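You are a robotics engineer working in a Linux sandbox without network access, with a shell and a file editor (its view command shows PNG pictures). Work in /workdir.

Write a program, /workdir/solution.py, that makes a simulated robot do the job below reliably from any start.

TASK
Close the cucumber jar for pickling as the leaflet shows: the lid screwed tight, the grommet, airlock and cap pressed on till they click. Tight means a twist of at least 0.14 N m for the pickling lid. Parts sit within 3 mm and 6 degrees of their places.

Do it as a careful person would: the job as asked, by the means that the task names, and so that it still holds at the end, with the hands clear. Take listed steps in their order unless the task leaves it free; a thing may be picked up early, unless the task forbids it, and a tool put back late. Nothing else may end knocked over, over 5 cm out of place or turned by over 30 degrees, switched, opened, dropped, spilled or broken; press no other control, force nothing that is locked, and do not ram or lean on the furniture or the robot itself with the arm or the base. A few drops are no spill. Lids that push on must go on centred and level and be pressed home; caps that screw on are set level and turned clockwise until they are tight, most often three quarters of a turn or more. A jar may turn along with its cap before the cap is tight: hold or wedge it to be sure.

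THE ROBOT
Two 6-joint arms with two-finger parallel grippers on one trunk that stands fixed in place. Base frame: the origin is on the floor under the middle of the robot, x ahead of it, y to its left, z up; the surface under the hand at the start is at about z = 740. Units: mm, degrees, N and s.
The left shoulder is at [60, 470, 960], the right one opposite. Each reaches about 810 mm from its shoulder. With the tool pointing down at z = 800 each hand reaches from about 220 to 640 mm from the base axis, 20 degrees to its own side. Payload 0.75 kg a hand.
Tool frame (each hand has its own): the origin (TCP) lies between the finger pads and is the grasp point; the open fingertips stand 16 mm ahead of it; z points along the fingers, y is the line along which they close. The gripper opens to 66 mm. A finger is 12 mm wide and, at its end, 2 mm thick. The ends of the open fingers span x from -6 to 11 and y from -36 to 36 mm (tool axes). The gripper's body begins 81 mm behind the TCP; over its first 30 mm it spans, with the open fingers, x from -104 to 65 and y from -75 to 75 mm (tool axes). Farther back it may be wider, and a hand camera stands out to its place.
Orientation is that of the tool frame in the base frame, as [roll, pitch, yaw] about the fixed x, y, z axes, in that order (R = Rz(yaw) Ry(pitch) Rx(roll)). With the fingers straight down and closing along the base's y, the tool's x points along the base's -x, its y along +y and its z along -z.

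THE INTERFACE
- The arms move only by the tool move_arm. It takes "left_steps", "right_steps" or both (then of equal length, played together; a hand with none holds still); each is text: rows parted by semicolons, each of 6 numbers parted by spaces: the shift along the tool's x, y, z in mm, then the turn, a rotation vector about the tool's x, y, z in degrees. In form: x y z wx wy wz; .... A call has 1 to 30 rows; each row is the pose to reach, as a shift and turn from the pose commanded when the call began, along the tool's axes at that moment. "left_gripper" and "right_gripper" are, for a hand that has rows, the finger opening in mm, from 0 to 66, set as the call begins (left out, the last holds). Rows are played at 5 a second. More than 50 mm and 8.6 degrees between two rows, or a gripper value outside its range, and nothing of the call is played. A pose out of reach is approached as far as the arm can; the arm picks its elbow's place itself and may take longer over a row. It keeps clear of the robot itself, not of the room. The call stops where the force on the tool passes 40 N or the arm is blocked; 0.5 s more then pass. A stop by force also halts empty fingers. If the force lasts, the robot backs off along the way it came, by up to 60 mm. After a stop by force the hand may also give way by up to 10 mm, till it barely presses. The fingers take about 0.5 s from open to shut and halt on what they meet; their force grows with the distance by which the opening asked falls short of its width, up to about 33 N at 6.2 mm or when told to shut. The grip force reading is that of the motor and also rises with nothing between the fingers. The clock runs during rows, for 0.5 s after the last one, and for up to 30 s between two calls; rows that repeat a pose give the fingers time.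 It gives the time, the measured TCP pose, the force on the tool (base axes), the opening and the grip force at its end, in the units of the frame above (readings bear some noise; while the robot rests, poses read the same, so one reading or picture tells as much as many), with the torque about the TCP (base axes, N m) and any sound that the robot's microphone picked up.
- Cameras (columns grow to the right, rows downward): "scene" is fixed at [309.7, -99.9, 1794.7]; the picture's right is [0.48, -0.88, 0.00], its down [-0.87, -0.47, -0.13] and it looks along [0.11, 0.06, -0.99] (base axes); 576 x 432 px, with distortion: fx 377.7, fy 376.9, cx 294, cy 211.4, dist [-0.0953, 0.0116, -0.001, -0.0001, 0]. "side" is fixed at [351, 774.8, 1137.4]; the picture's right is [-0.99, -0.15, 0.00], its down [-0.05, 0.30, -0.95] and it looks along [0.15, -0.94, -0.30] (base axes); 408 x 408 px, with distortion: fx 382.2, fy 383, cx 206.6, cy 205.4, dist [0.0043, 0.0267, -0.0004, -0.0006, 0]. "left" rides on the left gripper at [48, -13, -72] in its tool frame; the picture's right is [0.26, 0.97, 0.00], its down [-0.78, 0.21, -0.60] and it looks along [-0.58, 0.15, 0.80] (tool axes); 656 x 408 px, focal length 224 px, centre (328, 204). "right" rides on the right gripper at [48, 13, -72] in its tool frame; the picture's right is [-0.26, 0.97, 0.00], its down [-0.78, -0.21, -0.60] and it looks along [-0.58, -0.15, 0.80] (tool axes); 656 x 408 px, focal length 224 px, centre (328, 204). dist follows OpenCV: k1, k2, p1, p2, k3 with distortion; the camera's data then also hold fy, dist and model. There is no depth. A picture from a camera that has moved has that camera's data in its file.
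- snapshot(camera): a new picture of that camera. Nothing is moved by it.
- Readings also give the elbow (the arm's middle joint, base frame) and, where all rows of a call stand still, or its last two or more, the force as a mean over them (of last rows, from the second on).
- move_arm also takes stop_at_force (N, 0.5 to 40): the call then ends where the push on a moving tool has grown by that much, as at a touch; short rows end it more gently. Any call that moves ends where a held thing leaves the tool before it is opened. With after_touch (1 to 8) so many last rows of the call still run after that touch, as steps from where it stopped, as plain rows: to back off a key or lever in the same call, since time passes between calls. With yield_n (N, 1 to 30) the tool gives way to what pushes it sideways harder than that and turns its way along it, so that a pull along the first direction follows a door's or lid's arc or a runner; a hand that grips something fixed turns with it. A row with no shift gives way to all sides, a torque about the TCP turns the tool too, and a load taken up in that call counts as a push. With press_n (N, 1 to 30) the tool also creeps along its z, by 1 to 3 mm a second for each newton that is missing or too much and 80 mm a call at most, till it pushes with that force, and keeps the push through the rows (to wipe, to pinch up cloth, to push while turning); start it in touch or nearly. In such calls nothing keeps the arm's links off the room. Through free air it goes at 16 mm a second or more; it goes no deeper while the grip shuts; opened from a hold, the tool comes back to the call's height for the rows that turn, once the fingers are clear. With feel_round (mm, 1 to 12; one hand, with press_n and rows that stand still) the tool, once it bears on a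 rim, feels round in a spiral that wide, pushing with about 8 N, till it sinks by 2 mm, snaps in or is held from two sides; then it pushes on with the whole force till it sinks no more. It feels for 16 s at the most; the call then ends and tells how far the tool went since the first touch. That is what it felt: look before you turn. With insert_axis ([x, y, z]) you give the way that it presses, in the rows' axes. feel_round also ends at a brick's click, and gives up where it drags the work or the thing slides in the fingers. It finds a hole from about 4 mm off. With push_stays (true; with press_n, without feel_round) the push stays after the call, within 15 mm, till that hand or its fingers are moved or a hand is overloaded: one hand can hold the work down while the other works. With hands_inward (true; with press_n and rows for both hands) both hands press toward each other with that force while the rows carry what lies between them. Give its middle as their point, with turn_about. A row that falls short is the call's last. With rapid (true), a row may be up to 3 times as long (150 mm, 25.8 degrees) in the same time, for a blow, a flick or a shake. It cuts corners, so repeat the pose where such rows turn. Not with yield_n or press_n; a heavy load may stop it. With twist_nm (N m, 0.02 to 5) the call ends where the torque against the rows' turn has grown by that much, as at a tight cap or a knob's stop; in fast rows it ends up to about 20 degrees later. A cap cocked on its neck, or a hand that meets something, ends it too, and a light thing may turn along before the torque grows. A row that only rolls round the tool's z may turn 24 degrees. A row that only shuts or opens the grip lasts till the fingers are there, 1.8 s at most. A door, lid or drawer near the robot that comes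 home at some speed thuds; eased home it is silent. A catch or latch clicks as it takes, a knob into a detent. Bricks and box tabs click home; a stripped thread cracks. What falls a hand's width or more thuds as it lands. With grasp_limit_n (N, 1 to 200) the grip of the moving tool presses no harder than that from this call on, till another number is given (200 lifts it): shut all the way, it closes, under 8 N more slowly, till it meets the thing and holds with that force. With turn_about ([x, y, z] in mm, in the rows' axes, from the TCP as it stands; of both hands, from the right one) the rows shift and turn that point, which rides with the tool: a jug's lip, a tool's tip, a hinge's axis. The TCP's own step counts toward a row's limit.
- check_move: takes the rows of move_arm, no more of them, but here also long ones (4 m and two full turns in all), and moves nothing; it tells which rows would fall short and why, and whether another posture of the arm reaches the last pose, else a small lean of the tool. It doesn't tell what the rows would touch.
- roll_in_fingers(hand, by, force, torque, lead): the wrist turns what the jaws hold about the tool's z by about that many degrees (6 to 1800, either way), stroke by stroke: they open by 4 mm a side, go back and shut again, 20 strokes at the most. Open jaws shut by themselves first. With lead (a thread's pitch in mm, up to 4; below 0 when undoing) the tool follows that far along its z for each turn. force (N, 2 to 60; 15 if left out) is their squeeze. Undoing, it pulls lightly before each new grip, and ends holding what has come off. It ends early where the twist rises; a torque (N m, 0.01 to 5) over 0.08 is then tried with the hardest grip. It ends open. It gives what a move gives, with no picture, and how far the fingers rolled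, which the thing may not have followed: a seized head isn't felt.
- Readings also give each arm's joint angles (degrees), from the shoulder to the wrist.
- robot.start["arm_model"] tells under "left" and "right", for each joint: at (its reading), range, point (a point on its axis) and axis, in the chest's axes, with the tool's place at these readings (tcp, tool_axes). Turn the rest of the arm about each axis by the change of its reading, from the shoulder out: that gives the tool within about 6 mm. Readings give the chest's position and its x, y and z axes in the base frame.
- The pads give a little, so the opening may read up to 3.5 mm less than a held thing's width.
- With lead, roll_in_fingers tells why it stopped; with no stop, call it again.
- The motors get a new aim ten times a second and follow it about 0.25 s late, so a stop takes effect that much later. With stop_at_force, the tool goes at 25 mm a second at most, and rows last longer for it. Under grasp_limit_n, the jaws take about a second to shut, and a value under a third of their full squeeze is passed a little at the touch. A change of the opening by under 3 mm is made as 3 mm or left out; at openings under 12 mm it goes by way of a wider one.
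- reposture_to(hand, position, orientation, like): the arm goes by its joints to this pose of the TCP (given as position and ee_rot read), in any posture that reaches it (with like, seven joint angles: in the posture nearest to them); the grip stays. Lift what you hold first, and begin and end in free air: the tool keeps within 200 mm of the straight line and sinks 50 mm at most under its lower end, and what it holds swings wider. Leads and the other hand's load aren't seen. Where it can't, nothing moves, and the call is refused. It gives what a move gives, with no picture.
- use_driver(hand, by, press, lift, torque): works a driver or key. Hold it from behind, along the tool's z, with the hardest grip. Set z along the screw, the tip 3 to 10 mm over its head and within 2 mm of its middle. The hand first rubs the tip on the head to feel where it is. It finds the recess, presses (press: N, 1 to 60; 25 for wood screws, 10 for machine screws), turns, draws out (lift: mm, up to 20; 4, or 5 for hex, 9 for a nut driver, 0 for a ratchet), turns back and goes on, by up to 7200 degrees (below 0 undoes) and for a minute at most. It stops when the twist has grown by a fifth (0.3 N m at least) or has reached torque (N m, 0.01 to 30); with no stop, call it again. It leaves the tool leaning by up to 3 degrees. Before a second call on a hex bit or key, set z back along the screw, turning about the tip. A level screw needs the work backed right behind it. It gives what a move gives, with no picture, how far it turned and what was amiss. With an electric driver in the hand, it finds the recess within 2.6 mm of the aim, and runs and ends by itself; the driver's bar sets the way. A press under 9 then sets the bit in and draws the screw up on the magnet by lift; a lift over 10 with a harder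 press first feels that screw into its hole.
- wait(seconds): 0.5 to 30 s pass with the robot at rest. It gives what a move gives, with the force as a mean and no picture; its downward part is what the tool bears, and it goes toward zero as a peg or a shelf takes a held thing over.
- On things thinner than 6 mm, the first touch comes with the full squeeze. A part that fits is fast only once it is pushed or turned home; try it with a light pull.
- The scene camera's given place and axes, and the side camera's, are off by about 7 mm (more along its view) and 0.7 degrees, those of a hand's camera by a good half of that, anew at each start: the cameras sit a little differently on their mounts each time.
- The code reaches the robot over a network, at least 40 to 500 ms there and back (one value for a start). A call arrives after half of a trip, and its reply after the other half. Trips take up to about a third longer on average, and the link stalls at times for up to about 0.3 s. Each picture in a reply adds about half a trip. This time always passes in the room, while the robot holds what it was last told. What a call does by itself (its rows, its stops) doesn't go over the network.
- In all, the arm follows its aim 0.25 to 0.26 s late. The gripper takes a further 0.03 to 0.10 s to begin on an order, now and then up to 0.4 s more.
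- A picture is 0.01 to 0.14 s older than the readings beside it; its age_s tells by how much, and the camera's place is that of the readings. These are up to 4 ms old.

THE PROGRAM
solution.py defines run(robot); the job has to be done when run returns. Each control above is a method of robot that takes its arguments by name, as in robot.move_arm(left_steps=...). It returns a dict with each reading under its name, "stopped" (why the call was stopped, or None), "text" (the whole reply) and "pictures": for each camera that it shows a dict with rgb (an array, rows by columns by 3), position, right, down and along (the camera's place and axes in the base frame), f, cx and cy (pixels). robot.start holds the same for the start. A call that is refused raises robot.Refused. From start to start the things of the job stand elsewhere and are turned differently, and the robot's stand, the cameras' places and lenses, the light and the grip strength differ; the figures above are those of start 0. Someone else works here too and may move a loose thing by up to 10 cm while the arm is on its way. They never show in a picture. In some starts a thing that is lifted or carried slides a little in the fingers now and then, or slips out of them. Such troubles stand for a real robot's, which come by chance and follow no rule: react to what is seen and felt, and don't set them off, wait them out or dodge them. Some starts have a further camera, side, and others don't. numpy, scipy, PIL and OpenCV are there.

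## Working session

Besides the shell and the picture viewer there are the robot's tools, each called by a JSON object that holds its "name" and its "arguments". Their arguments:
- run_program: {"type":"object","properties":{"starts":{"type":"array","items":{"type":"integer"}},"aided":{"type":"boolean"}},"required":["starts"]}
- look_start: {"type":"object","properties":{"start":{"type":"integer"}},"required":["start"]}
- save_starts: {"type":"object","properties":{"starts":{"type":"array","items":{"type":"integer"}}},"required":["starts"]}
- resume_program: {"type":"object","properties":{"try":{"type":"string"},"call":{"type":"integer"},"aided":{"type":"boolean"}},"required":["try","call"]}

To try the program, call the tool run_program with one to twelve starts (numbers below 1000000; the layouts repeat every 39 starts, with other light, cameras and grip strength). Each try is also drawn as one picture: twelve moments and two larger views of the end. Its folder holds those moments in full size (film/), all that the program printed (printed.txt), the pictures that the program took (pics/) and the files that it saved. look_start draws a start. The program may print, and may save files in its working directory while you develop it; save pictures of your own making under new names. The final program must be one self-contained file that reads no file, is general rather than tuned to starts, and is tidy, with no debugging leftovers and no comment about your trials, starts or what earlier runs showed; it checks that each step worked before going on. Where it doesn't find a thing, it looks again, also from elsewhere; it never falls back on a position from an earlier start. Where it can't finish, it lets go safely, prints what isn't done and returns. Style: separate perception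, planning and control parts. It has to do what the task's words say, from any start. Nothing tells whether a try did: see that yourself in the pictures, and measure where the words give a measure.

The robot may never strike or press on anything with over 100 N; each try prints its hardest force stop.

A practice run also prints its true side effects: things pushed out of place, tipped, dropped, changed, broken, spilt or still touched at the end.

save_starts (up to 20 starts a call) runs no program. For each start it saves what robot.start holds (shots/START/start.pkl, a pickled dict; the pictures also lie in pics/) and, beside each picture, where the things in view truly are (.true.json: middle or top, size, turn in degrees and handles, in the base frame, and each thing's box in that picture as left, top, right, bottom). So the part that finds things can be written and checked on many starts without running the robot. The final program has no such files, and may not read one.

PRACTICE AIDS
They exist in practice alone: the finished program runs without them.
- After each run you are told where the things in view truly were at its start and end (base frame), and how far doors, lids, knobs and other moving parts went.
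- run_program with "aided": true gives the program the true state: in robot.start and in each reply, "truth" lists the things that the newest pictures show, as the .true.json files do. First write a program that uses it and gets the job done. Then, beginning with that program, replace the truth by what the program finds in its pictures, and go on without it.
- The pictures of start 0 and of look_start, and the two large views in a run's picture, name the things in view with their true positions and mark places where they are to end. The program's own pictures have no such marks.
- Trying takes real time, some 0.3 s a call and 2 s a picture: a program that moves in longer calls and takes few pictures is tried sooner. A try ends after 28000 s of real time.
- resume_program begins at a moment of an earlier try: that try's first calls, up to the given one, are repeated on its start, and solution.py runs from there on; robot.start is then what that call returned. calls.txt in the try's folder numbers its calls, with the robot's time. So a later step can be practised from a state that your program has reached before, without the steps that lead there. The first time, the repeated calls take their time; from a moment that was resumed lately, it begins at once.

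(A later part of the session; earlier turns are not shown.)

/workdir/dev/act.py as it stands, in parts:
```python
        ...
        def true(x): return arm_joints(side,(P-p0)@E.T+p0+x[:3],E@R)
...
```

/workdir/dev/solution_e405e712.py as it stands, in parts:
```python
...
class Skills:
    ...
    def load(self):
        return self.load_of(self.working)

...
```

```bash
cd /workdir && cat dev/src/30_planning.py; cat dev/t_float.py
```

```text
# =============================================================================================
# Planning: grasps, clearances and routes
# =============================================================================================

@dataclass(frozen=True)
class Grip:
    """Where a part is taken: the radius and middle height of that zone, and how hard."""
    radius: float
    height: float
    floor: float = 0.0         # the fingertips stay above this height of the part
    force: float = 0.0
    margin: float = 0.0        # gap between each open finger and the part

    @property
    def opening(self):
        return 2 * (self.radius + self.margin)


# The usual grip of each part comes first; further ones are for tight places.
GRIPS = {PRESS: [Grip(6.7, 28, 17, 25, 6)],
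         WEIGHT: [Grip(14.7, 26, 16, 30, 4)],
         LID: [Grip(20.5, 28, 20, 60, 7)],
         GROMMET: [Grip(12.9, 12.5, 6, 3, 6)],
         AIRLOCK: [Grip(16.5, 70, 50, 30, 8), Grip(16.5, 70, 50, 30, 3.5),
                   Grip(16.5, 82, 62, 30, 3.5), Grip(16.5, 52, 36, 30, 3.5)],
         FLOAT: [Grip(11.5, 35, 30, 10, 4)],
         CAP: [Grip(20.0, 8, 3, 10, 6)]}
# Where the fingertips bear on the parts that are pressed home.
TOUCHES = {GROMMET: Grip(7.5, GROMMET.height), AIRLOCK: Grip(14.5, AIRLOCK.height),
           CAP: Grip(3.0, CAP.height)}
FINGERTIP_X, FINGERTIP_Z = 2.5, 18.0
WIDE_OPEN, SHUT = 66.0, 3.0
HOVER = 55.0
CLEARANCE = 6.0
RELAY_COST = 4.0
TILTS = np.r_[np.arange(0.0, 49, 6), np.arange(54.0, 127, 9), np.arange(132.0, 181, 6)]
TILTS = np.r_[-TILTS[-2:0:-1], TILTS]
DOWNWARD_TILTS = TILTS[np.abs(TILTS) < 50]
# Looks, by their angle from the vertical.
STEEP, HIGH, ASLANT, OBLIQUE = (0, 3), (0, 35), (25, 35), (40, 55)
HEADING_STEP = 5.0
HEADINGS = np.arange(0.0, 360, HEADING_STEP)

# Balls (x, y, z, radius) that cover a finger, y outward from its pad, and the rest of the hand.
FINGER_BALLS = np.array([[0, 1.5, 16, 2], [6, 1.5, 16, 2], [-3, 3.5, 4, 4], [8, 3.5, 4, 4],
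                         [-6, 6.5, -9, 6.5], [8, 6.5, -9, 6.5], [-8, 12, -25, 11],
                         [10, 12, -25, 11], [0, 18, -45, 22], [0, 22, -68, 24]])
HAND_BALLS = np.array([[0, -53, -99, 29], [0, -18, -100, 27], [0, 18, -100, 27],
                       [0, 53, -99, 29], [0, 0, -130, 36], [0, 0, -158, 46], [0, 0, -197, 38],
                       [54, 0, -82, 28], [40, 0, -115, 25], [-48, 0, -128, 30],
                       [-76, 0, -130, 34], [-88, -12, -121, 25], [-88, 12, -121, 25]])
# Balls round the forearm's two links: how far behind the wrist, how far to the side, radius.
FORELINK_BALLS = np.array([[25, 0, 33], [52, 0, 32], [85, 0, 32], [60, 20, 29], [80, 20, 29],
                           [98, 20, 29]])
HINDLINK_BALLS = np.array([[120, 0, 33], [150, -12, 29], [150, 12, 29], [180, -18, 29],
                           [180, 18, 29], [215, -26, 29], [215, 26, 29]])
STAND_FRONT, STAND_TOP, ARM_BASE_RADIUS, ARM_BASE_TOP = 178.0, 838.0, 75.0, 1010.0
FIELD_MARGIN = 80


@cache
def nearness_field(shape):
    """FIELD_MARGIN less the distance from the part, over radius and height in half mm."""
    size = 2 * int(shape.height + 2 * FIELD_MARGIN), 2 * int(shape.radius + FIELD_MARGIN)
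    outside = np.ones(size, np.uint8)
    corners = 2 * (np.array(shape.profile) + [0, FIELD_MARGIN])
    cv2.fillPoly(outside, [np.round(corners).astype(np.int32)], 0)
    return np.maximum(FIELD_MARGIN - cv2.distanceTransform(outside, cv2.DIST_L2, 5) / 2, 0)


def distance_to(thing, points):
    offset = points - thing.foot
    height = offset @ thing.axis
    radius = np.sqrt(np.maximum(np.sum(offset**2, axis=-1) - height**2, 0))
    cells = 2 * np.stack([radius, height + FIELD_MARGIN], axis=-1)
    return FIELD_MARGIN - sample(nearness_field(thing.shape), cells)


def distance_to_fixtures(points):
    """The distance from the robot's own stand, from the table's far corners and from its back."""
    x, y, z = np.moveaxis(points, -1, 0)
    return np.minimum.reduce([
        np.hypot(np.maximum(x - STAND_FRONT, 0), np.maximum(z - STAND_TOP, 0)),
        np.maximum(np.hypot(x - 60, np.abs(y) - 470) - ARM_BASE_RADIUS, z - ARM_BASE_TOP),
        np.maximum.reduce([740 - x, 380 - np.abs(y), z - 960]), 860 - x])


def tilted_axis(tilt):
    """A part's axis in the tool frame when the fingers lean by tilt against it."""
    return -about(1, tilt)[:, 2]


def held_pose(shape, grip, tilt):
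    """The part in the tool frame when it is gripped with this tilt."""
    axis = tilted_axis(tilt)
    room = grip.height - grip.floor - 5 * abs(axis[0])
    depth = np.clip(room / -axis[2], 2.5, 10) if abs(tilt) < 50 else min(grip.radius, 9)
    height = grip.height
    if abs(tilt) > 130:
        depth, height = 4.0, min(height, shape.height - 7.5)
    return Thing(shape, np.array([FINGERTIP_X, 0, FINGERTIP_Z - depth]) - height * axis, axis)


def pressed_pose(shape, tilt):
    """The part in the tool frame when the fingertips touch its top with this tilt."""
    axis = tilted_axis(tilt)
    tips = FINGER_EDGES[1:3] * [1, 0, 1]
    shares = np.exp(-tips @ axis)
    return Thing(shape, shares @ tips / shares.sum() - shape.height * axis, axis)


@dataclass(frozen=True)
class Stance:
    """A way to have a part at the fingers: arm, grip, the part in the tool frame, heading."""
    side: str
    grip: Grip
    held: Thing
    heading: float = 0.0
    cost: float = np.inf

    @property
    def pinch(self):
        """The point of the tool that lies on the part's axis, between the fingers."""
        return self.held.at(self.grip.height)

    def tool(self, thing):
        axes = thing.frame @ about(2, self.heading) @ frame_along(self.held.axis).T
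        return thing.foot - axes @ self.held.foot, axes

    def charged(self, cost):
        return replace(self, cost=self.cost + cost)


def costs_of(stances):
    return np.array([stance.cost for stance in stances])


def awkwardness(q):
    """A cost of postures that grows near the limits, the stretched arm and the straight wrist."""
    spare = np.minimum.reduce([np.min(q - JOINT_MIN, axis=-1), np.min(JOINT_MAX - q, axis=-1),
                               q[..., 2] - 17, q[..., 4] - 7])
    cost = ((q[..., 3] / 70)**2 + (q[..., 5] / 110)**2 + (np.maximum(50 - q[..., 2], 0) / 20)**2
            + (np.maximum(35 - q[..., 4], 0) / 18)**2 + 3 * np.maximum(7 - spare, 0))
    return np.where(spare > 0.5, cost, np.inf)


def tightness(gap):
    """A cost of narrow gaps; the balls that stand for the arm are a little larger than it."""
    cost = 4 / np.maximum(gap - 4, 1) + 5 * np.maximum(CLEARANCE - gap, 0)
    return np.where(gap > -2, cost, np.inf)


class Planner:
    """Finds stances, ways to bring a part to the jar, routes and places to look from."""

    def __init__(self, world):
        self.world, self.rig = world, world.rig
        self.shunned = []          # arms and their joint angles at which a step has failed

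    def clearance(self, side, q, opening, load=None, close=(), things=None):
        """The least gap between arm, hand or load and the room at each set of joint angles.

        The fingers may come nearer to the table and to the shapes in close than to the rest.
        """
        elbow, wrist, tcp, axes = self.rig.chain(side, q)
        fingers = both_fingers(FINGER_BALLS[:, :3], opening).reshape(-1, 3)
        carried = load.hull(10).reshape(-1, 3) if load else np.zeros((0, 3))
        local = np.vstack([fingers, HAND_BALLS[:, :3], carried])
        back = unit(elbow - wrist)
        points = [tcp[:, None] + local @ np.swapaxes(axes, 1, 2)]
        for balls, pointer in ((FORELINK_BALLS, SIDES[side] * axes[..., 2]), (HINDLINK_BALLS, UP)):
            ways = np.stack([back, unit(np.cross(pointer, back))], axis=1)
            points.append(wrist[:, None] + balls[:, :2] @ ways)
        points = np.concatenate(points, axis=1)
        radii = np.r_[FINGER_BALLS[:, 3], FINGER_BALLS[:, 3], HAND_BALLS[:, 3],
                      np.zeros(len(carried)), FORELINK_BALLS[:, 2], HINDLINK_BALLS[:, 2]]
        grace = 5.5 * (np.arange(len(radii)) < len(fingers))
        gaps = [points[..., 2] - TABLE_Z + grace, distance_to_fixtures(points)]
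        gaps += [obstacle.distance(points) for obstacle in self.world.obstacles]
        for thing in self.world.others() if things is None else things:
            gaps.append(distance_to(thing, points) + grace * (thing.shape in close))
        return np.min(np.minimum.reduce(gaps) - radii, axis=1)

    def joints(self, stance, thing, rise=0.0):
        tcp, axes = stance.tool(thing)
        return self.rig.joints(stance.side, tcp + np.multiply.outer(rise, UP), axes)

    def heading_costs(self, stance, thing, rise):
        """For each heading, the cost of coming straight down on the thing from rise above it."""
        stance = replace(stance, heading=HEADINGS)
        levels = [self.joints(stance, thing, share * rise) for share in (0, 0.25, 0.6, 1)]
        costs = np.max([awkwardness(q) for q in levels], axis=0)
        costs[np.any(np.abs(levels[0] - levels[-1]) > 40, axis=1)] = np.inf
        usable = np.isfinite(costs)
        if usable.any():
            things = self.world.others(thing.shape) + [thing]
            close = [thing.shape] + (self.world.stack if thing.foot[2] > TABLE_Z + 100 else [])
            gaps = self.clearance(stance.side, np.vstack([q[usable] for q in levels]),
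                                  stance.grip.opening, None, close, things)
            costs[usable] += tightness(gaps.reshape(len(levels), -1).min(axis=0))
            for side, q in self.shunned:
                apart = np.abs(levels[0][usable] - q).max(axis=1)
                costs[usable] += 2.5 * (side == stance.side) * np.exp(-(apart / 20)**2)
        return costs

    def headed(self, stance, thing, rise=HOVER):
        """The stance with its best heading on the thing; its cost is infinite if it has none."""
        costs = self.heading_costs(stance, thing, rise)
        return replace(stance, heading=HEADINGS[np.argmin(costs)], cost=costs.min())

    def stances(self, thing, rise=HOVER, unusual=False):
        """The best stance on the thing for each arm, tilt and grip; unusual ones if asked."""
        lean, grips = angle_between(thing.axis, UP), GRIPS[thing.shape]
        stances = []
        for side, grip, tilt in product(self.world.hands, grips if unusual else grips[:1], TILTS):
            stance = Stance(side, grip, held_pose(thing.shape, grip, tilt))
            slant = abs(abs(tilt) - lean)
            if slant <= (95 if unusual or thing.shape is AIRLOCK else 50):
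                stance = self.headed(stance, thing, rise)
            stances.append(stance.charged((slant / 30)**2 + (grip is not grips[0])))
        return stances

    def pressing(self, thing, side):
        """The stance to press on a part's top with the fingertips, of this arm if it suits."""
        stances = [self.headed(Stance(arm, TOUCHES[thing.shape], pressed_pose(thing.shape, tilt)),
                               thing, 40).charged((tilt / 12)**2 + 3 * (arm != side))
                   for arm, tilt in product(self.world.hands, DOWNWARD_TILTS)]
        if not np.isfinite(costs_of(stances).min()):
            raise Trouble(f"neither arm can press on the {thing.shape.name}")
        return stances[np.argmin(costs_of(stances))]

    def stroke(self, lid, side):
        """The stance to begin a clockwise stroke on the lid with, and the angle that it allows."""
        grip, options = GRIPS[LID][0], []
        for arm, tilt in product(self.world.hands, DOWNWARD_TILTS):
            stance = Stance(arm, grip, held_pose(LID, grip, tilt), HEADINGS)
            costs, q = self.heading_costs(stance, lid, 25), self.joints(stance, lid)
            smooth = np.abs(q - np.roll(q, 1, axis=0)).max(axis=1) < 2.5 * HEADING_STEP
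            smooth &= np.roll(costs, 1) < 9
            for start in np.flatnonzero(costs < 9):
                steps = np.argmin(np.r_[smooth[start - np.arange(int(160 / HEADING_STEP))], False])
                span = steps * HEADING_STEP
                if span >= 30:
                    mean = costs[start - np.arange(steps + 1)].mean()
                    cost = 300 / span + (tilt / 20)**2 + 0.5 * mean + (arm != side)
                    options.append((replace(stance, heading=HEADINGS[start], cost=cost), span))
        if not options:
            raise Trouble("neither arm can turn the lid")
        return min(options, key=lambda option: option[0].cost)

    def free_spots(self, shape, count):
        """Places on the table, spread out and clear of everything, to set a part down at."""
        grid = level_grid(np.arange(330.0, 580, 20), np.arange(-300.0, 301, 20), TABLE_Z)
        grid = grid.reshape(-1, 3)
        gaps = [obstacle.distance(grid) - 10 for obstacle in self.world.obstacles]
        gaps += [level_length(grid - thing.middle)
                 - (70 if thing.shape in (JAR, AIRLOCK) else thing.shape.radius + 10)
                 for thing in self.world.others(shape)]
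        room = np.min(gaps, axis=0) - max(shape.radius, shape.height / 2)
        merit = np.minimum(room, 40) - 0.15 * level_length(grid - [330, 0, 0])
        merit[room < 8] = -np.inf
        spots = []
        while len(spots) < count and np.isfinite(merit.max()):
            spots.append(grid[np.argmax(merit)])
            merit[level_length(grid - spots[-1]) < 55] = -np.inf
        return spots

    def rests(self, shape, lying=False):
        """Poses in which a part can be left on the table to be taken again in another way."""
        leans = {shape.leans[0]} | {90} & set(shape.leans if lying else ())
        spots = self.free_spots(shape, 4 if 90 in leans else 8)
        return [rest for spot in spots for rest in table_poses(shape, sorted(leans), spot, 6)]

    def cheapest_way(self, thing, goal, rise, unusual):
        """The cost of bringing a part to its goal, the first stance, and where that leg ends."""
        picks = self.stances(thing, HOVER, unusual)
        finish = costs_of(self.stances(goal, rise, unusual))
        direct = costs_of(picks) + finish
        if direct.min() < RELAY_COST + 2 * finish.min():
            return direct.min(), picks[np.argmin(direct)], goal
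        rests = self.rests(thing.shape, lying=thing.axis[2] < 0.5)
        table = np.array([finish] + [costs_of(self.stances(at, HOVER, unusual)) for at in rests])
        onward = np.r_[0.0, np.full(len(rests), np.inf)]
        for _ in range(2):
            best = np.min(table + onward[:, None], axis=0)
            onward[1:] = RELAY_COST + np.min(table[1:] + best, axis=1)
        total = costs_of(picks) + table + onward[:, None]
        rest, pick = np.unravel_index(np.argmin(total), total.shape)
        return total.min(), picks[pick], ([goal] + rests)[rest]

    def first_leg(self, thing, goal, rise):
        """The stance to take a part with and where to bring it: the goal, or a rest on the way."""
        cost, stance, end = self.cheapest_way(thing, goal, rise, unusual=False)
        if cost > 25:
            cost, stance, end = self.cheapest_way(thing, goal, rise, unusual=True)
        if not np.isfinite(cost):
            raise Trouble(f"no grasp brings the {thing.shape.name} to the jar")
        return stance, end

    def route(self, side, start, end, opening, load=None):
        """Joint angles to pass through on a clear way from start to end, or None."""
        def raised(q):
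            vias = [q + [0, -lift, fold, 0, (lift - fold) * np.cos(np.radians(q[3])), 0]
                    for lift in (9, 20, 34) for fold in (0, lift, 2 * lift)]
            for via in vias:
                via[4] = np.clip(via[4], 15, 118)
            return [q] + [via for via in vias if np.isfinite(awkwardness(via))]

        if not np.isfinite(end).all():
            raise Trouble("a pose is out of reach")
        ends = self.clearance(side, np.array([start, end]), opening, load)
        paths = [np.array([start, a, b, end]) for a, b in product(raised(start), raised(end))]
        paths.sort(key=lambda path: np.abs(np.diff(path, axis=0)).max(axis=1).sum())
        best, best_spare = None, -12.0
        for path in paths:
            q = np.vstack([np.linspace(a, b, int(np.abs(b - a).max() / 2) + 2)
                           for a, b in zip(path, path[1:])])
            tcp = self.rig.tool(side, q)[0]
            wanted = [gap - 2 + 0.15 * np.linalg.norm(tcp - tcp[i], axis=1)
                      for gap, i in zip(ends, (0, -1))]
            gaps = self.clearance(side, q, opening, load)
            spare = np.min(gaps - np.minimum(np.minimum(*wanted), 24))
            if spare >= 0:
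                return list(path[1:])
            if spare > best_spare and gaps.min() > min(ends.min() - 1, 3):
                best, best_spare = list(path[1:]), spare
        return best

    def over(self, side, point, load):
        """The cost and the joint angles of having a hand at a point in free air, looking down."""
        heading, tilt = np.array(list(product(HEADINGS, np.arange(-12.0, 61, 12)))).T
        q = self.rig.joints(side, point, hand_axes(heading, tilt))
        costs = awkwardness(q) + (tilt / 30)**2
        usable = np.isfinite(costs)
        if usable.any():
            costs[usable] += tightness(self.clearance(side, q[usable], WIDE_OPEN, load) - 8)
        return costs.min(), q[np.argmin(costs)]

    def outlook(self, view, q, target, opening, load=None, slants=HIGH):
        """Joint angles near q from which a hand's camera sees the target within these slants.

        The view is any of that camera; it tells the lens and what the fingers and load hide.
        """
        side, view = view.camera, copy(view)
        view.q, view.opening = q, opening
        tcp, axes = self.rig.tool(side, q)
        free = self.rig.aim(view).free_of([load.carried(tcp, axes)] if load else [])
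        free = cv2.erode(free, np.ones((9, 9)), borderValue=0)
        shape = target.shape
        marks = target.points(shape.radius, shape.height * np.array([[0.75], [1]]),
                              np.arange(0, 6.2, 0.4)).reshape(-1, 3)
        across = np.arange(-150.0, 151, 20 if slants == STEEP else 25)
        places = tcp + np.array(list(product(across, across, (0.0, 30.0, 70.0))))
        options, costs = [], []
        for swing, nod in product((0, -25, 25), (0, 13, 26, -13)):
            turned = about(2, swing) @ axes @ about(1, nod)
            seen = sample(free, view.project(tcp + (marks - places[:, None]) @ turned @ axes.T))
            rays = places + turned @ self.rig.mount(side)[0] - target.at(shape.height)
            slant = angle_between(rays, UP)
            options.append(self.rig.joints(side, places, turned))
            costs.append(np.linalg.norm(places - tcp, axis=1) / 250 + abs(swing) / 120
                         + abs(nod) / 80 + 3 * np.maximum(0.85 - seen.mean(axis=1), 0)
                         + np.abs(slant - np.clip(slant, *slants)) / 30)
        options, costs = np.vstack(options), np.concatenate(costs)
        costs += 0.05 * awkwardness(options) + (np.abs(options - q).max(axis=1) > 50)
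        best = [i for i in np.argsort(costs)[:600] if np.isfinite(costs[i])]
        gaps = self.clearance(side, np.vstack([q, options[best]]), opening, load)
        clear = options[best][gaps[1:] > min(gaps[0] - 1, 18)]
        return clear[0] if len(clear) else q
"""t_float.py run-prefix..: the float's true offset from the airlock before release, after it and at the end."""
import sys,glob,pickle,re,numpy as np
for run in sorted(sum((glob.glob(f'/workdir/runs/{p}*') for p in sys.argv[1:]),[])):
    try: f=open(run+'/rec.pkl','rb')
    except Exception: continue
    T={};H=[]
    while True:
        try: n,kw,r=pickle.load(f)
        except Exception: break
        for t in r.get('truth') or []: T[t['name']]=t
        H.append((T.get('airlock float'),T.get('airlock')))
    log=open(run+'/log.txt').read().splitlines()
    a=[i for i,l in enumerate(log) if 'CHECKPOINT float' in l]; b=[i for i,l in enumerate(log) if 'CHECKPOINT cap' in l]
    if not b: continue
    part=log[a[0]:b[0]]; lv=max(i for i,l in enumerate(part) if 'LEAVE' in l)
    op=next(int(l.split()[0]) for l in part[lv:] if ' mv ' in l and float(re.search(r' g ([\d.]+)',l).group(1))>25)
    off=[l.split('off')[1] for l in part if ' off ' in l and int(l.split()[0])<op][-1]
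    d=lambda n:(np.array(H[n][0]['centre'])-H[n][1]['centre'])[:2].astype(int)
    fit=[l for l in part if ' float ' in l and 'fit' in l]
    held=[l for l in fit if int(l.split()[0])<op][-1]
    print(run[-12:],'aim',off.ljust(18),'held',d(op-1),'t',H[op-1][0]['tilt'],'open',d(op),'ck',d(int(log[b[0]].split()[0])),'end',d(len(H)-1),'| heldfit',held.split(' d ')[1].split('foot')[0],'| seen',fit[-1].split('float')[1].split(']')[0])
```

```bash
cd /workdir && python3 dev/t_float.py 048 050 051 052 2>&1 | cut -c1-190; python3 - <<'E'
import json,glob
d=json.load(open(sorted(glob.glob('/workdir/shots/0/pics/*scene*.true.json'))[0]))
for t in (d if isinstance(d,list) else d.get('things',d)): print({k:v for k,v in t.items() if k!='box'})
E
```

```text
/048_start84 aim  [ 0.2 -0.1 -0.3]  held [-1 -1] t 1 open [-1 -1] ck [-1 -1] end [-1 -1] | heldfit [-0.2  0.4 -0.2] 0.5 deg  | seen  0.86/1.00/1.00 d [-0.9 -0.6  0.3
/048_start85 aim  [-0.5 -0.  -5.8]  held [-2 -1] t 1 open [-2 -1] ck [-2 -1] end [-2 -1] | heldfit [ 0.  -0.3 -0.1] 0.5 deg  | seen  0.89/0.54/0.79 d [-0.3 -0.  -3.3
/048_start86 aim  [ 0.2 -0.4  0.4]  held [ 1 -1] t 1 open [ 1 -1] ck [ 1 -1] end [ 1 -1] | heldfit [ 0.4  0.3 -0.1] 0.2 deg  | seen  1.00/1.00/1.00 d [ 0.9 -0.6 -0. 
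/048_start87 aim  [0.1 0.  2.3]     held [1 2] t 0 open [2 2] ck [2 2] end [2 2] | heldfit [1.4 1.4 0.8] 0.8 deg  | seen  0.96/1.00/1.00 d [2.  1.6 0.6
/048_start88 aim  [-0.  -0.5 -1. ]  held [-1  0] t 1 open [-1 -1] ck [-1 -1] end [-1 -1] | heldfit [0.  0.2 0.1] 0.2 deg  | seen  0.95/0.58/0.72 d [ 0.5  0.1 -0.7
/048_start90 aim  [ 0.2 -0.4  1. ]  held [0 0] t 1 open [-1  0] ck [-1  0] end [-1  0] | heldfit [ 0.2  0.4 -0.2] 0.5 deg  | seen  0.58/1.00/0.88 d [-0.5  0.1  1.2
/048_start91 aim  [ 0.3 -0.3 -1.9]  held [-1 -1] t 0 open [-1 -2] ck [-1 -2] end [-1 -2] | heldfit [0.1 0.  0. ] 0.2 deg  | seen  0.60/0.92/0.76 d [-0.8  0.1  2.5
/050_start92 aim  [0.2 0.4 0.9]     held [0 0] t 0 open [0 0] ck [0 0] end [0 0] | heldfit [-0.1  0.3 -0.4] 0.6 deg  | seen  0.79/1.00/0.88 d [0.8 0.7 0.4
/050_start93 aim  [ 0.3 -0.4  2.1]  held [0 1] t 0 open [0 0] ck [0 0] end [0 0] | heldfit [ 0.3  0.3 -0.4] 0.5 deg  | seen  0.64/1.00/1.00 d [ 0.4 -0.6 -1.1
/050_start94 aim  [ 0.4 -0.  -0.4]  held [1 1] t 0 open [0 0] ck [0 0] end [0 1] | heldfit [-0.2  0.5  0.1] 0.4 deg  | seen  0.88/1.00/1.00 d [-0.6  0.4 -0.1
/050_start95 aim  [ 0.1  0.3 -0.9]  held [0 1] t 1 open [0 1] ck [0 1] end [0 1] | heldfit [ 0.3  0.6 -0.7] 0.4 deg  | seen  0.93/1.00/1.00 d [0.1 0.4 1.1
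/050_start96 aim  [ 0.6 -0.2  0.8]  held [1 0] t 0 open [0 0] ck [0 0] end [0 0] | heldfit [-0.1  0.3 -0.5] 0.5 deg  | seen  0.80/1.00/1.00 d [ 0.1  0.3 -0.8
/050_start97 aim  [ 0.1 -0.2 -1.9]  held [1 0] t 1 open [2 0] ck [2 0] end [2 0] | heldfit [ 1.   0.5 -0.9] 0.6 deg  | seen  0.57/1.00/0.88 d [0.6 0.4 0.7
/050_start98 aim  [0.3 0.3 0.7]     held [1 0] t 0 open [1 0] ck [1 0] end [1 1] | heldfit [ 0.6  0.7 -0.2] 0.3 deg  | seen  0.68/1.00/0.88 d [0.  0.1 2.6
/050_start99 aim  [ 0.6  0.  -1.4]  held [-2  1] t 1 open [-1  0] ck [-1  0] end [-1  1] | heldfit [ 0.6 -0.   0.3] 0.5 deg  | seen  0.77/1.00/0.63 d [0.5 0.2 0.5
051_start100 aim  [ 0.   0.7 -1.5]  held [0 2] t 1 open [0 2] ck [0 2] end [1 2] | heldfit [ 0.8  1.2 -0.7] 0.5 deg  | seen  0.85/1.00/1.00 d [0.3 1.1 0.4
051_start101 aim  [ 0.3 -0.3 -0. ]  held [1 1] t 1 open [1 1] ck [1 1] end [1 1] | heldfit [0.9 1.6 0.1] 1.1 deg  | seen  0.69/0.82/1.00 d [ 0.8  1.6 -0.4
051_start102 aim  [ 0.2  0.6 -1.4]  held [0 1] t 1 open [0 2] ck [0 2] end [0 2] | heldfit [0.1 0.8 0.4] 0.6 deg  | seen  0.93/1.00/1.00 d [0.1 1.5 0.3
051_start103 aim  [ 0.5 -0.1 -1.7]  held [0 1] t 1 open [0 0] ck [0 0] end [0 0] | heldfit [-0.4 -0.1 -0.4] 0.4 deg  | seen  0.91/0.61/0.79 d [-0.1 -0.   1.4
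051_start104 aim  [-0.2  0.5 -1.3]  held [-2  1] t 1 open [-1  2] ck [-1  2] end [-1  2] | heldfit [-0.2  0.1  0.1] 0.0 deg  | seen  0.96/1.00/1.00 d [-0.4  1.  -0.1
051_start105 aim  [0.4 0.4 0.8]     held [-1  0] t 1 open [0 0] ck [0 0] end [0 0] | heldfit [ 8.9  1.  -2.3] 13.0 deg  | seen  0.88/1.00/1.00 d [-0.  -0.3 -0.4
051_start106 aim  [ 0.2 -0.1 -4.4]  held [ 0 -1] t 1 open [ 0 -2] ck [ 0 -2] end [ 0 -2] | heldfit [ 0.6 -0.1 -0.2] 0.9 deg  | seen  0.83/0.84/0.88 d [ 1.3 -0.5  0.9
051_start107 aim  [ 0.3 -0.4  1.2]  held [ 1 -1] t 1 open [ 1 -1] ck [ 1 -1] end [ 1 -1] | heldfit [ 0.1 -0.1 -0.2] 0.4 deg  | seen  0.77/1.00/0.88 d [ 1.3 -0.8 -0. 
052_start108 aim  [-0.3  0.2 -1. ]  held [-1  1] t 1 open [1 1] ck [1 1] end [1 1] | heldfit [ 0.3  0.4 -0.3] 0.4 deg  | seen  0.91/1.00/1.00 d [0.7 0.5 0.9
052_start109 aim  [-0.1  0.1 -0.9]  held [0 0] t 0 open [0 0] ck [0 0] end [ 0 -1] | heldfit [ 0.1 -0.  -1.1] 0.2 deg  | seen  0.96/1.00/1.00 d [-0.2 -0.2 -0. 
052_start110 aim  [-0.2 -0.4 -0.8]  held [-1 -2] t 3 open [2 0] ck [2 0] end [2 0] | heldfit [-1.5 -1.2 -1.1] 1.7 deg  | seen  0.91/1.00/0.92 d [1.8 1.4 1.8
052_start111 aim  [ 0.1 -0.6  1. ]  held [ 0 -1] t 0 open [0 0] ck [0 0] end [0 0] | heldfit [ 0.5  0.1 -1.3] 0.7 deg  | seen  0.91/1.00/1.00 d [ 0.3  0.1 -0.8
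052_start112 aim  [-0.2  0.5 -0.5]  held [-1  0] t 0 open [-1  0] ck [-1  0] end [-1  0] | heldfit [-1.3 -0.7  0.4] 1.9 deg  | seen  0.96/1.00/1.00 d [-0.1 -0.2 -0.3
052_start113 aim  [0.6 0.4 0.8]     held [1 0] t 1 open [1 0] ck [1 0] end [1 0] | heldfit [ 0.3  0.1 -0.5] 0.3 deg  | seen  0.56/1.00/0.86 d [-0.9 -0.1  4. 
052_start114 aim  [ 0.2 -0.   0.7]  held [0 0] t 1 open [1 0] ck [1 0] end [1 0] | heldfit [0.4 1.1 1.4] 0.3 deg  | seen  0.64/1.00/0.88 d [0.6 0.5 0. 
052_start115 aim  [ 0.  -0.6 -1.4]  held [-1  0] t 0 open [-1  0] ck [-1  0] end [-1  0] | heldfit [-0.1  0.2 -0.3] 0.4 deg  | seen  0.64/1.00/0.88 d [ 0.1 -0.2  1. 
{'name': 'cucumber jar', 'centre': [415.0, -274.0, 822.0], 'size': [94.0, 94.0, 165.0], 'yaw': -85.0, 'tilt': 0, 'foot_top_z': [740.0, 905.0]}
{'name': 'pickle press', 'centre': [490.0, 63.0, 759.0], 'size': [72.0, 72.0, 39.0], 'yaw': -114.0, 'tilt': 0, 'foot_top_z': [740.0, 779.0]}
{'name': 'pickling weight', 'centre': [455.0, 194.0, 757.0], 'size': [68.0, 65.0, 34.0], 'yaw': -97.0, 'tilt': 0, 'foot_top_z': [740.0, 774.0]}
{'name': 'airlock float', 'centre': [346.0, -361.0, 761.0], 'size': [23.0, 23.0, 42.0], 'yaw': 143.0, 'tilt': 0, 'foot_top_z': [740.0, 782.0]}
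{'name': 'pickling lid', 'centre': [605.0, 208.0, 758.0], 'size': [93.0, 93.0, 36.0], 'yaw': 75.0, 'tilt': 0, 'foot_top_z': [740.0, 776.0]}
{'name': 'grommet', 'centre': [382.0, 87.0, 748.0], 'size': [26.0, 26.0, 17.0], 'yaw': -148.0, 'tilt': 0, 'foot_top_z': [740.0, 757.0]}
{'name': 'airlock', 'centre': [564.0, -119.0, 757.0], 'size': [34.0, 34.0, 92.0], 'yaw': 45.0, 'tilt': 90, 'foot_top_z': [737.0, 777.0]}
{'name': 'airlock cap', 'centre': [358.0, -95.0, 746.0], 'size': [40.0, 40.0, 12.0], 'yaw': -89.0, 'tilt': 0, 'foot_top_z': [740.0, 752.0]}
{'name': 'airlock block', 'centre': [550.0, -250.0, 754.0], 'size': [70.0, 60.0, 28.0], 'yaw': -90.0, 'tilt': 0, 'foot_top_z': [740.0, 768.0]}
```

```bash
cd /workdir && ls runs/054_start211/pics | head -100 | tr '\n' ' '; ls runs/054_start211/pics | wc -l; grep -n snapshot runs/054_start211/calls.txt | awk '{printf "%s@%s ", $1, $2}' | sed 's/[0-9]*://g' | cut -c1-3000; df -h /workdir | tail -1
```

```text
000_left.json 000_left.png 000_right.json 000_right.png 000_scene.json 000_scene.png 000_side.json 000_side.png 002_left.json 002_left.png 003_right.json 003_right.png 005_left.json 005_left.png 006_right.json 006_right.png 009_left.json 009_left.png 010_right.json 010_right.png 013_left.json 013_left.png 014_right.json 014_right.png 016_left.json 016_left.png 017_right.json 017_right.png 020_scene.json 020_scene.png 023_left.json 023_left.png 027_right.json 027_right.png 032_right.json 032_right.png 035_right.json 035_right.png 037_right.json 037_right.png 040_right.json 040_right.png 043_right.json 043_right.png 053_right.json 053_right.png 055_right.json 055_right.png 059_right.json 059_right.png 072_right.json 072_right.png 077_right.json 077_right.png 094_right.json 094_right.png 098_left.json 098_left.png 101_left.json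 101_left.png 110_left.json 110_left.png 113_left.json 113_left.png 116_left.json 116_left.png 130_left.json 130_left.png 141_left.json 141_left.png 145_right.json 145_right.png 147_right.json 147_right.png 153_right.json 153_right.png 156_right.json 156_right.png 159_right.json 159_right.png 167_right.json 167_right.png 171_right.json 171_right.png 173_right.json 173_right.png 183_right.json 183_right.png 192_right.json 192_right.png 203_right.json 203_right.png 206_right.json 206_right.png 208_right.json 208_right.png 212_right.json 212_right.png 214_right.json 214_right.png 202
2@2.1 3@2.6 5@5.0 6@5.5 8@7.8 9@8.3 11@11.8 12@12.3 14@15.0 15@15.5 17@18.2 19@39.8 22@48.6 26@53.5 28@57.6 30@59.8 32@66.7 35@70.0 43@78.8 45@82.3 48@86.0 59@97.6 63@102.6 77@120.4 80@129.2 83@132.5 91@141.3 93@145.4 96@149.3 108@162.3 118@173.4 121@182.7 123@184.9 129@191.6 131@196.1 134@199.7 141@206.9 145@211.3 147@215.3 155@234.7 163@252.5 173@271.7 175@279.6 177@281.4 181@288.1 183@292.9 186@296.5 196@307.0 212@327.3 214@344.7 216@346.9 223@357.9 225@362.4 227@364.0 231@399.1 233@401.6 235@403.2 239@438.3 241@441.3 243@442.9 247@478.1 249@481.0 251@482.6 255@517.7 257@520.2 259@521.8 263@556.8 265@561.1 267@562.8 271@597.8 273@600.0 275@601.6 277@615.8 279@620.3 281@622.5 283@641.8 285@644.0 289@648.7 291@654.1 294@658.0 306@670.5 314@680.8 316@685.4 318@687.4 325@695.7 327@699.8 330@702.6 339@711.7 343@716.0 345@720.7 347@722.7 354@731.5 356@735.3 359@738.3 372@751.6 376@755.7 393@777.1 
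/dev/vda        252G   14G   68G  18% /
```

```bash
cd /workdir && python3 - <<'E'
from PIL import Image
import glob
fs=sorted(glob.glob('runs/054_start211/pics/*.png'))
sel=[f for f in fs if 228<=int(f.split('/')[-1][:3])<=305]
print([f.split('/')[-1] for f in sel])
sel=sel[:4]+sel[4:-8:4]+sel[-8:]
sel=sel[:16]
W,H=400,249
im=Image.new('RGB',(4*W,4*H))
from PIL import ImageDraw
for i,f in enumerate(sel):
    t=Image.open(f).resize((W,H)); ImageDraw.Draw(t).text((4,4),f.split('/')[-1],fill=(255,255,0)); im.paste(t,(i%4*W,i//4*H))
im.save('v/m211.png')
E
cat dev/dbg.py | head -120
```

```text
['228_right.png', '246_right.png', '249_right.png', '251_right.png', '258_right.png', '260_right.png', '263_right.png', '268_right.png', '270_right.png', '272_right.png', '277_right.png', '279_right.png', '281_right.png', '286_right.png', '288_right.png', '290_right.png', '295_right.png', '297_right.png', '299_right.png', '304_right.png']
import os as _os, time as _time, traceback as _tb
NAME={'jar':'cucumber jar','press':'pickle press','weight':'pickling weight','lid':'pickling lid','grommet':'grommet','airlock':'airlock','float':'airlock float','cap':'airlock cap','block':'airlock block'}
DBG=dict(t=0,pic=0,ims={},robot=None)
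def log(*a): print('%3d %5.1f'%(DBG['robot'].n,DBG['t']),*a,file=DBG['f'],flush=True)
def _wrap(cls,name,after=None,before=None):
    f=getattr(cls,name)
    def g(*a,**k):
        if before: before(*a,**k)
        r=f(*a,**k)
        if after: after(r,*a,**k)
        return r
    setattr(cls,name,g)
def tilt_of(h): return np.degrees(np.arctan2(-h.axis[0],-h.axis[2]))
def _sent(st,b,commands,opening=None,**k):
    r=DBG['robot'].last; DBG['t']=r['time_s']; side=list(commands)[0]; a=b.arms[side]; p=arm_chain(side,a.q)[2]
    ex={k:str(v)[:90] for k,v in r.items() if k in('heard','stopped') and v is not None}
    log('  mv',side[0],len(commands[side]),'p',p.round(1),'F',a.force.round(1),'tz',a.torque[2],'g',a.opening,a.squeeze,{k:v for k,v in k.items() if not k.endswith(('steps','gripper','_n'))} or '',ex or '')
_wrap(Body,'send',_sent)
_fit=fit_outline
def fit_outline(view,guess,spread,cover=()):
    f=_fit(view,guess,spread,cover)
    if getattr(view,'n',0) and view.pixel_size(guess.middle)<1.0:
        d=f.thing.foot-guess.foot
        if _sys._getframe(2).f_code.co_name!='sight' and not {'identify','agreed_pose'}&set((_sys._getframe(2).f_code.co_name,_sys._getframe(3).f_code.co_name,_sys._getframe(1).f_code.co_name)): log('    fit p%d'%view.n,guess.shape.name,'%.2f/%.2f/%.2f'%(f.support,f.visible,f.colour),'d',d.round(1),'%.1f deg'%angle_between(f.thing.axis,guess.axis),'foot',f.thing.foot.round(1),'' if f.good else 'BAD')
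        im=DBG['ims'].setdefault(view.n,{}); DBG['ims'].pop(view.n-40,0); im[guess.shape.name]=(view.project(outline(f.thing,view.place,4*view.pixel_size(guess.middle))[0]),f.good)
        out=np.clip(255*(view.image/255)**.8,0,255).astype(np.uint8)[:,:,::-1].copy()
        for uv,good in im.values():
            for x,y in np.round(uv).astype(int):
                if 0<=x<out.shape[1] and 0<=y<out.shape[0]: out[y,x]=(255,0,255) if good else (0,0,255)
        cv2.putText(out,str(view.n),(3,14),0,.5,(255,255,0),1); cv2.imwrite('p%03d.png'%view.n,out)
    return f
def _pic(v,b,c):
    if DBG.get('on'): v.n=DBG['robot'].n; cv2.imwrite('p%03d.png'%v.n,np.clip(v.image,0,255).astype(np.uint8)[:,:,::-1])
_wrap(Body,'picture',_pic)
_wrap(Skills,'survey',lambda r,j:(DBG.update(on=1),log('SURVEY',*['%s %s'%(k.name,t.middle[:2].round()) for k,t in j.world.things.items()])))
_wrap(Skills,'pick',None,lambda j,s:log('PICK',s.held.shape.name,s.side,'tilt %.0f head %.0f cost %.1f'%(tilt_of(s.held),s.heading,s.cost),j.world.things[s.held.shape].middle.round(1)))
_wrap(Skills,'grasp',lambda r,j,s,t:log('HELD',(j.load.foot-s.held.foot).round(1),j.load.axis))
_wrap(Skills,'watch_load',lambda r,j,v,**k:j.hold is DBG['h'] or log('SLID',(j.load.foot-DBG['h'].held.foot).round(1),'%.1f deg'%angle_between(j.load.axis,DBG['h'].held.axis)),lambda j,v,**k:DBG.update(h=j.hold))
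for _n in ('sweep','find','find_jar','set_down','centre','put_aside','back_off'): _wrap(Skills,_n,None,lambda *a,_n=_n,**k:log(_n.upper()))
for _n in ('insert','screw','press_home','inspect','find_on_jar','leave'): _wrap(Job,_n,None,lambda *a,_n=_n,**k:log(_n.upper()))
_wrap(Job,'stray',lambda r,j,s:(log('STRAY %.1f'%r,(j.world.things[s].foot-j.world.things[JAR].foot)[:2].round(1))))
_wrap(Job,'lower',lambda r,*a:log('LOWERED',r))
_wrap(Job,'place',None,lambda j,s:checkpoint(j,s.name))
_wrap(World,'identify',lambda r,w,t,v:log('IDENT',t.shape.name,len(v),r and ('lean %.0f head %.0f'%(angle_between(r.axis,UP),bearing(r.axis)),r.middle.round(1))))
_ap=agreed_pose
def agreed_pose(v,s):
    t=_ap(v,s); log('AGREED',t and (t.foot.round(1),'%.1f deg'%angle_between(t.axis,UP))); return t
def _tr(s,*a): log('TROUBLE',*a)
Trouble.__init__=_tr
def truth(*names):
    T=DBG['robot'].snapshot(camera='scene').get('truth') or []
    log('TRUTH',*['%s %s %s yaw %s tilt %s |'%(n,t['centre'],t['foot_top_z'],t['yaw'],t['tilt']) for n in names for t in T if t['name']==NAME[n]])
class _P(_pk.Pickler):
    def persistent_id(s,o):
        if isinstance(o,Shape): return o.name
        if isinstance(o,Recorder): return 'ROBOT'
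    def reducer_override(s,o):
        if isinstance(o,type) and globals().get(o.__name__) is o and o.__module__==Job.__module__: return eval,('__import__("builtins")._G["%s"]'%o.__name__,)
        if isinstance(o,View): return _pk.copyreg._reconstructor if 0 else __import__('copyreg')._reconstructor,(View,object,None),{**o.__dict__,'image':None if o.image is None else np.zeros(o.image.shape[:2]+(0,),np.uint8),'free':None,'cache':{}}
        return NotImplemented
class _U(_pk.Unpickler):
    def persistent_load(s,n): return DBG['robot'] if n=='ROBOT' else globals()[n.upper()]
__import__('builtins')._G=globals()
def checkpoint(job,tag,extra=None):
    n=DBG['robot'].n; log('CHECKPOINT',tag,'call',n)
    with open('ck_%s.pkl'%tag,'wb') as f: _P(f).dump((job,extra,n))
def restore(path):
    job,extra,DBG['robot'].n=_U(open('/workdir/runs/'+path+'.pkl','rb')).load(); DBG['on']=1
    for a in job.body.arms.values(): a.__dict__.setdefault('mounts',[a.__dict__.get('mount')]*9)
    return job,extra
def begin(robot):
    DBG['f']=open('log.txt','w'); DBG['robot']=Recorder(robot); return DBG['robot']
_wrap(Skills,'step',lambda r,*a,**k:log('    off',r.round(1)))
_wrap(Job,'swing',lambda r,j,*a,**k:log('    swung',r[0].round(0),j.arm.torque[2]))
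_wrap(Planner,'stroke',lambda r,*a:log('STROKE',r[0].side,'tilt %.0f head %.0f cost %.1f'%(tilt_of(r[0].held),r[0].heading,r[0].cost),r[1]))
_run=run
def run(robot):
    try: _run(begin(robot))
    except Exception: log('CRASH',_tb.format_exc()); raise
    log('END rss',__import__('resource').getrusage(0).ru_maxrss//1024,'cpu %.0f'%_time.process_time())
```

View /workdir/v/m211.png

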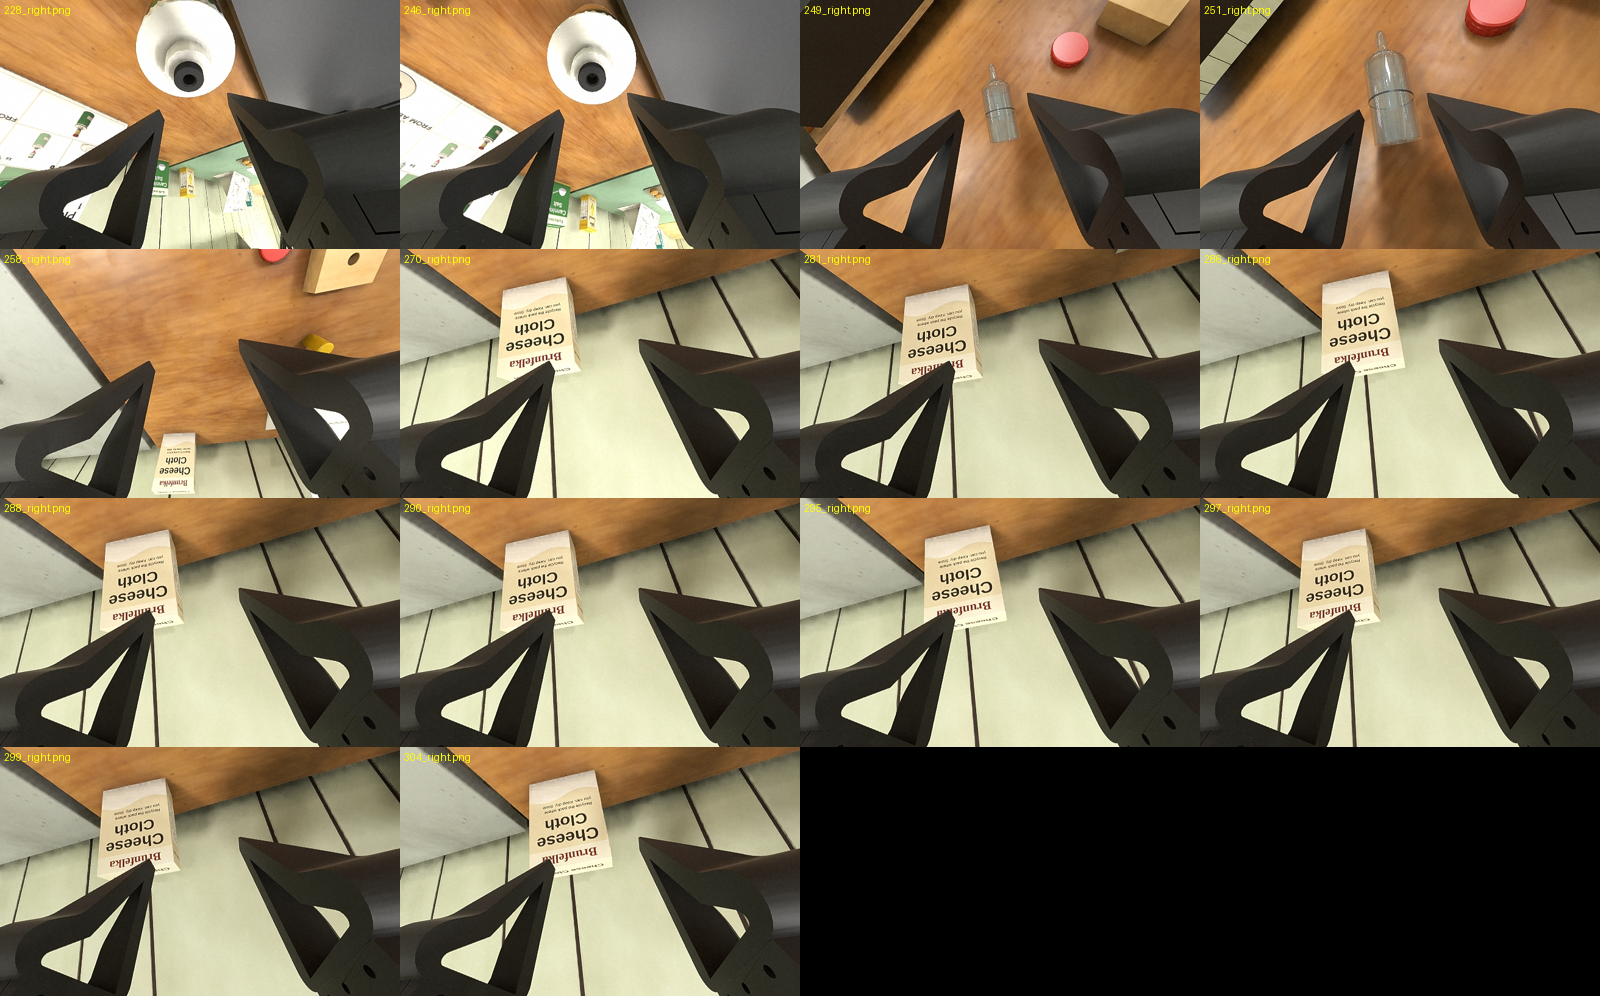

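```bash
cd /workdir && python3 - <<'E'
from PIL import Image, ImageDraw
import glob,json,numpy as np
fs=sorted(glob.glob('runs/054_start211/pics/*.png'))
sel=[f for f in fs if int(f.split('/')[-1][:3]) in (260,263,268,272,277,279) or 305<int(f.split('/')[-1][:3])<345]
sel=sel[:16]
W,H=400,249
im=Image.new('RGB',(4*W,4*H))
for i,f in enumerate(sel):
    t=Image.open(f).resize((W,H)); ImageDraw.Draw(t).text((4,4),f.split('/')[-1],fill=(255,0,0)); im.paste(t,(i%4*W,i//4*H))
    j=json.load(open(f[:-4]+'.json')); print(f[-13:],np.round(j['position']),np.round(j['along'],2))
im.save('v/m211.png')
E
```

```text
260_right.png [ 622. -462.  944.] [ 0.95 -0.13 -0.3 ]
263_right.png [ 622. -462.  944.] [ 0.95 -0.13 -0.3 ]
268_right.png [ 626. -507.  941.] [ 0.95 -0.14 -0.3 ]
272_right.png [ 630. -467.  951.] [ 0.95 -0.13 -0.27]
277_right.png [ 626. -506.  949.] [ 0.95 -0.14 -0.28]
279_right.png [ 626. -467.  941.] [ 0.95 -0.13 -0.3 ]
306_right.png [ 629. -508.  943.] [ 0.95 -0.14 -0.28]
308_right.png [ 629. -509.  945.] [ 0.95 -0.14 -0.29]
313_right.png [ 628. -463.  945.] [ 0.95 -0.13 -0.29]
315_right.png [ 629. -489.  946.] [ 0.95 -0.14 -0.29]
317_right.png [ 629. -489.  947.] [ 0.95 -0.14 -0.29]
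319_right.png [ 225. -185. 1131.] [ 0.5  -0.16 -0.85]
321_right.png [ 315. -532.  945.] [ 0.57 -0.26 -0.78]
323_right.png [ 267. -411.  943.] [ 0.58 -0.25 -0.77]
326_right.png [ 320. -538.  901.] [-0.19  0.06 -0.98]
328_right.png [ 318. -541.  850.] [-0.19  0.07 -0.98]
```

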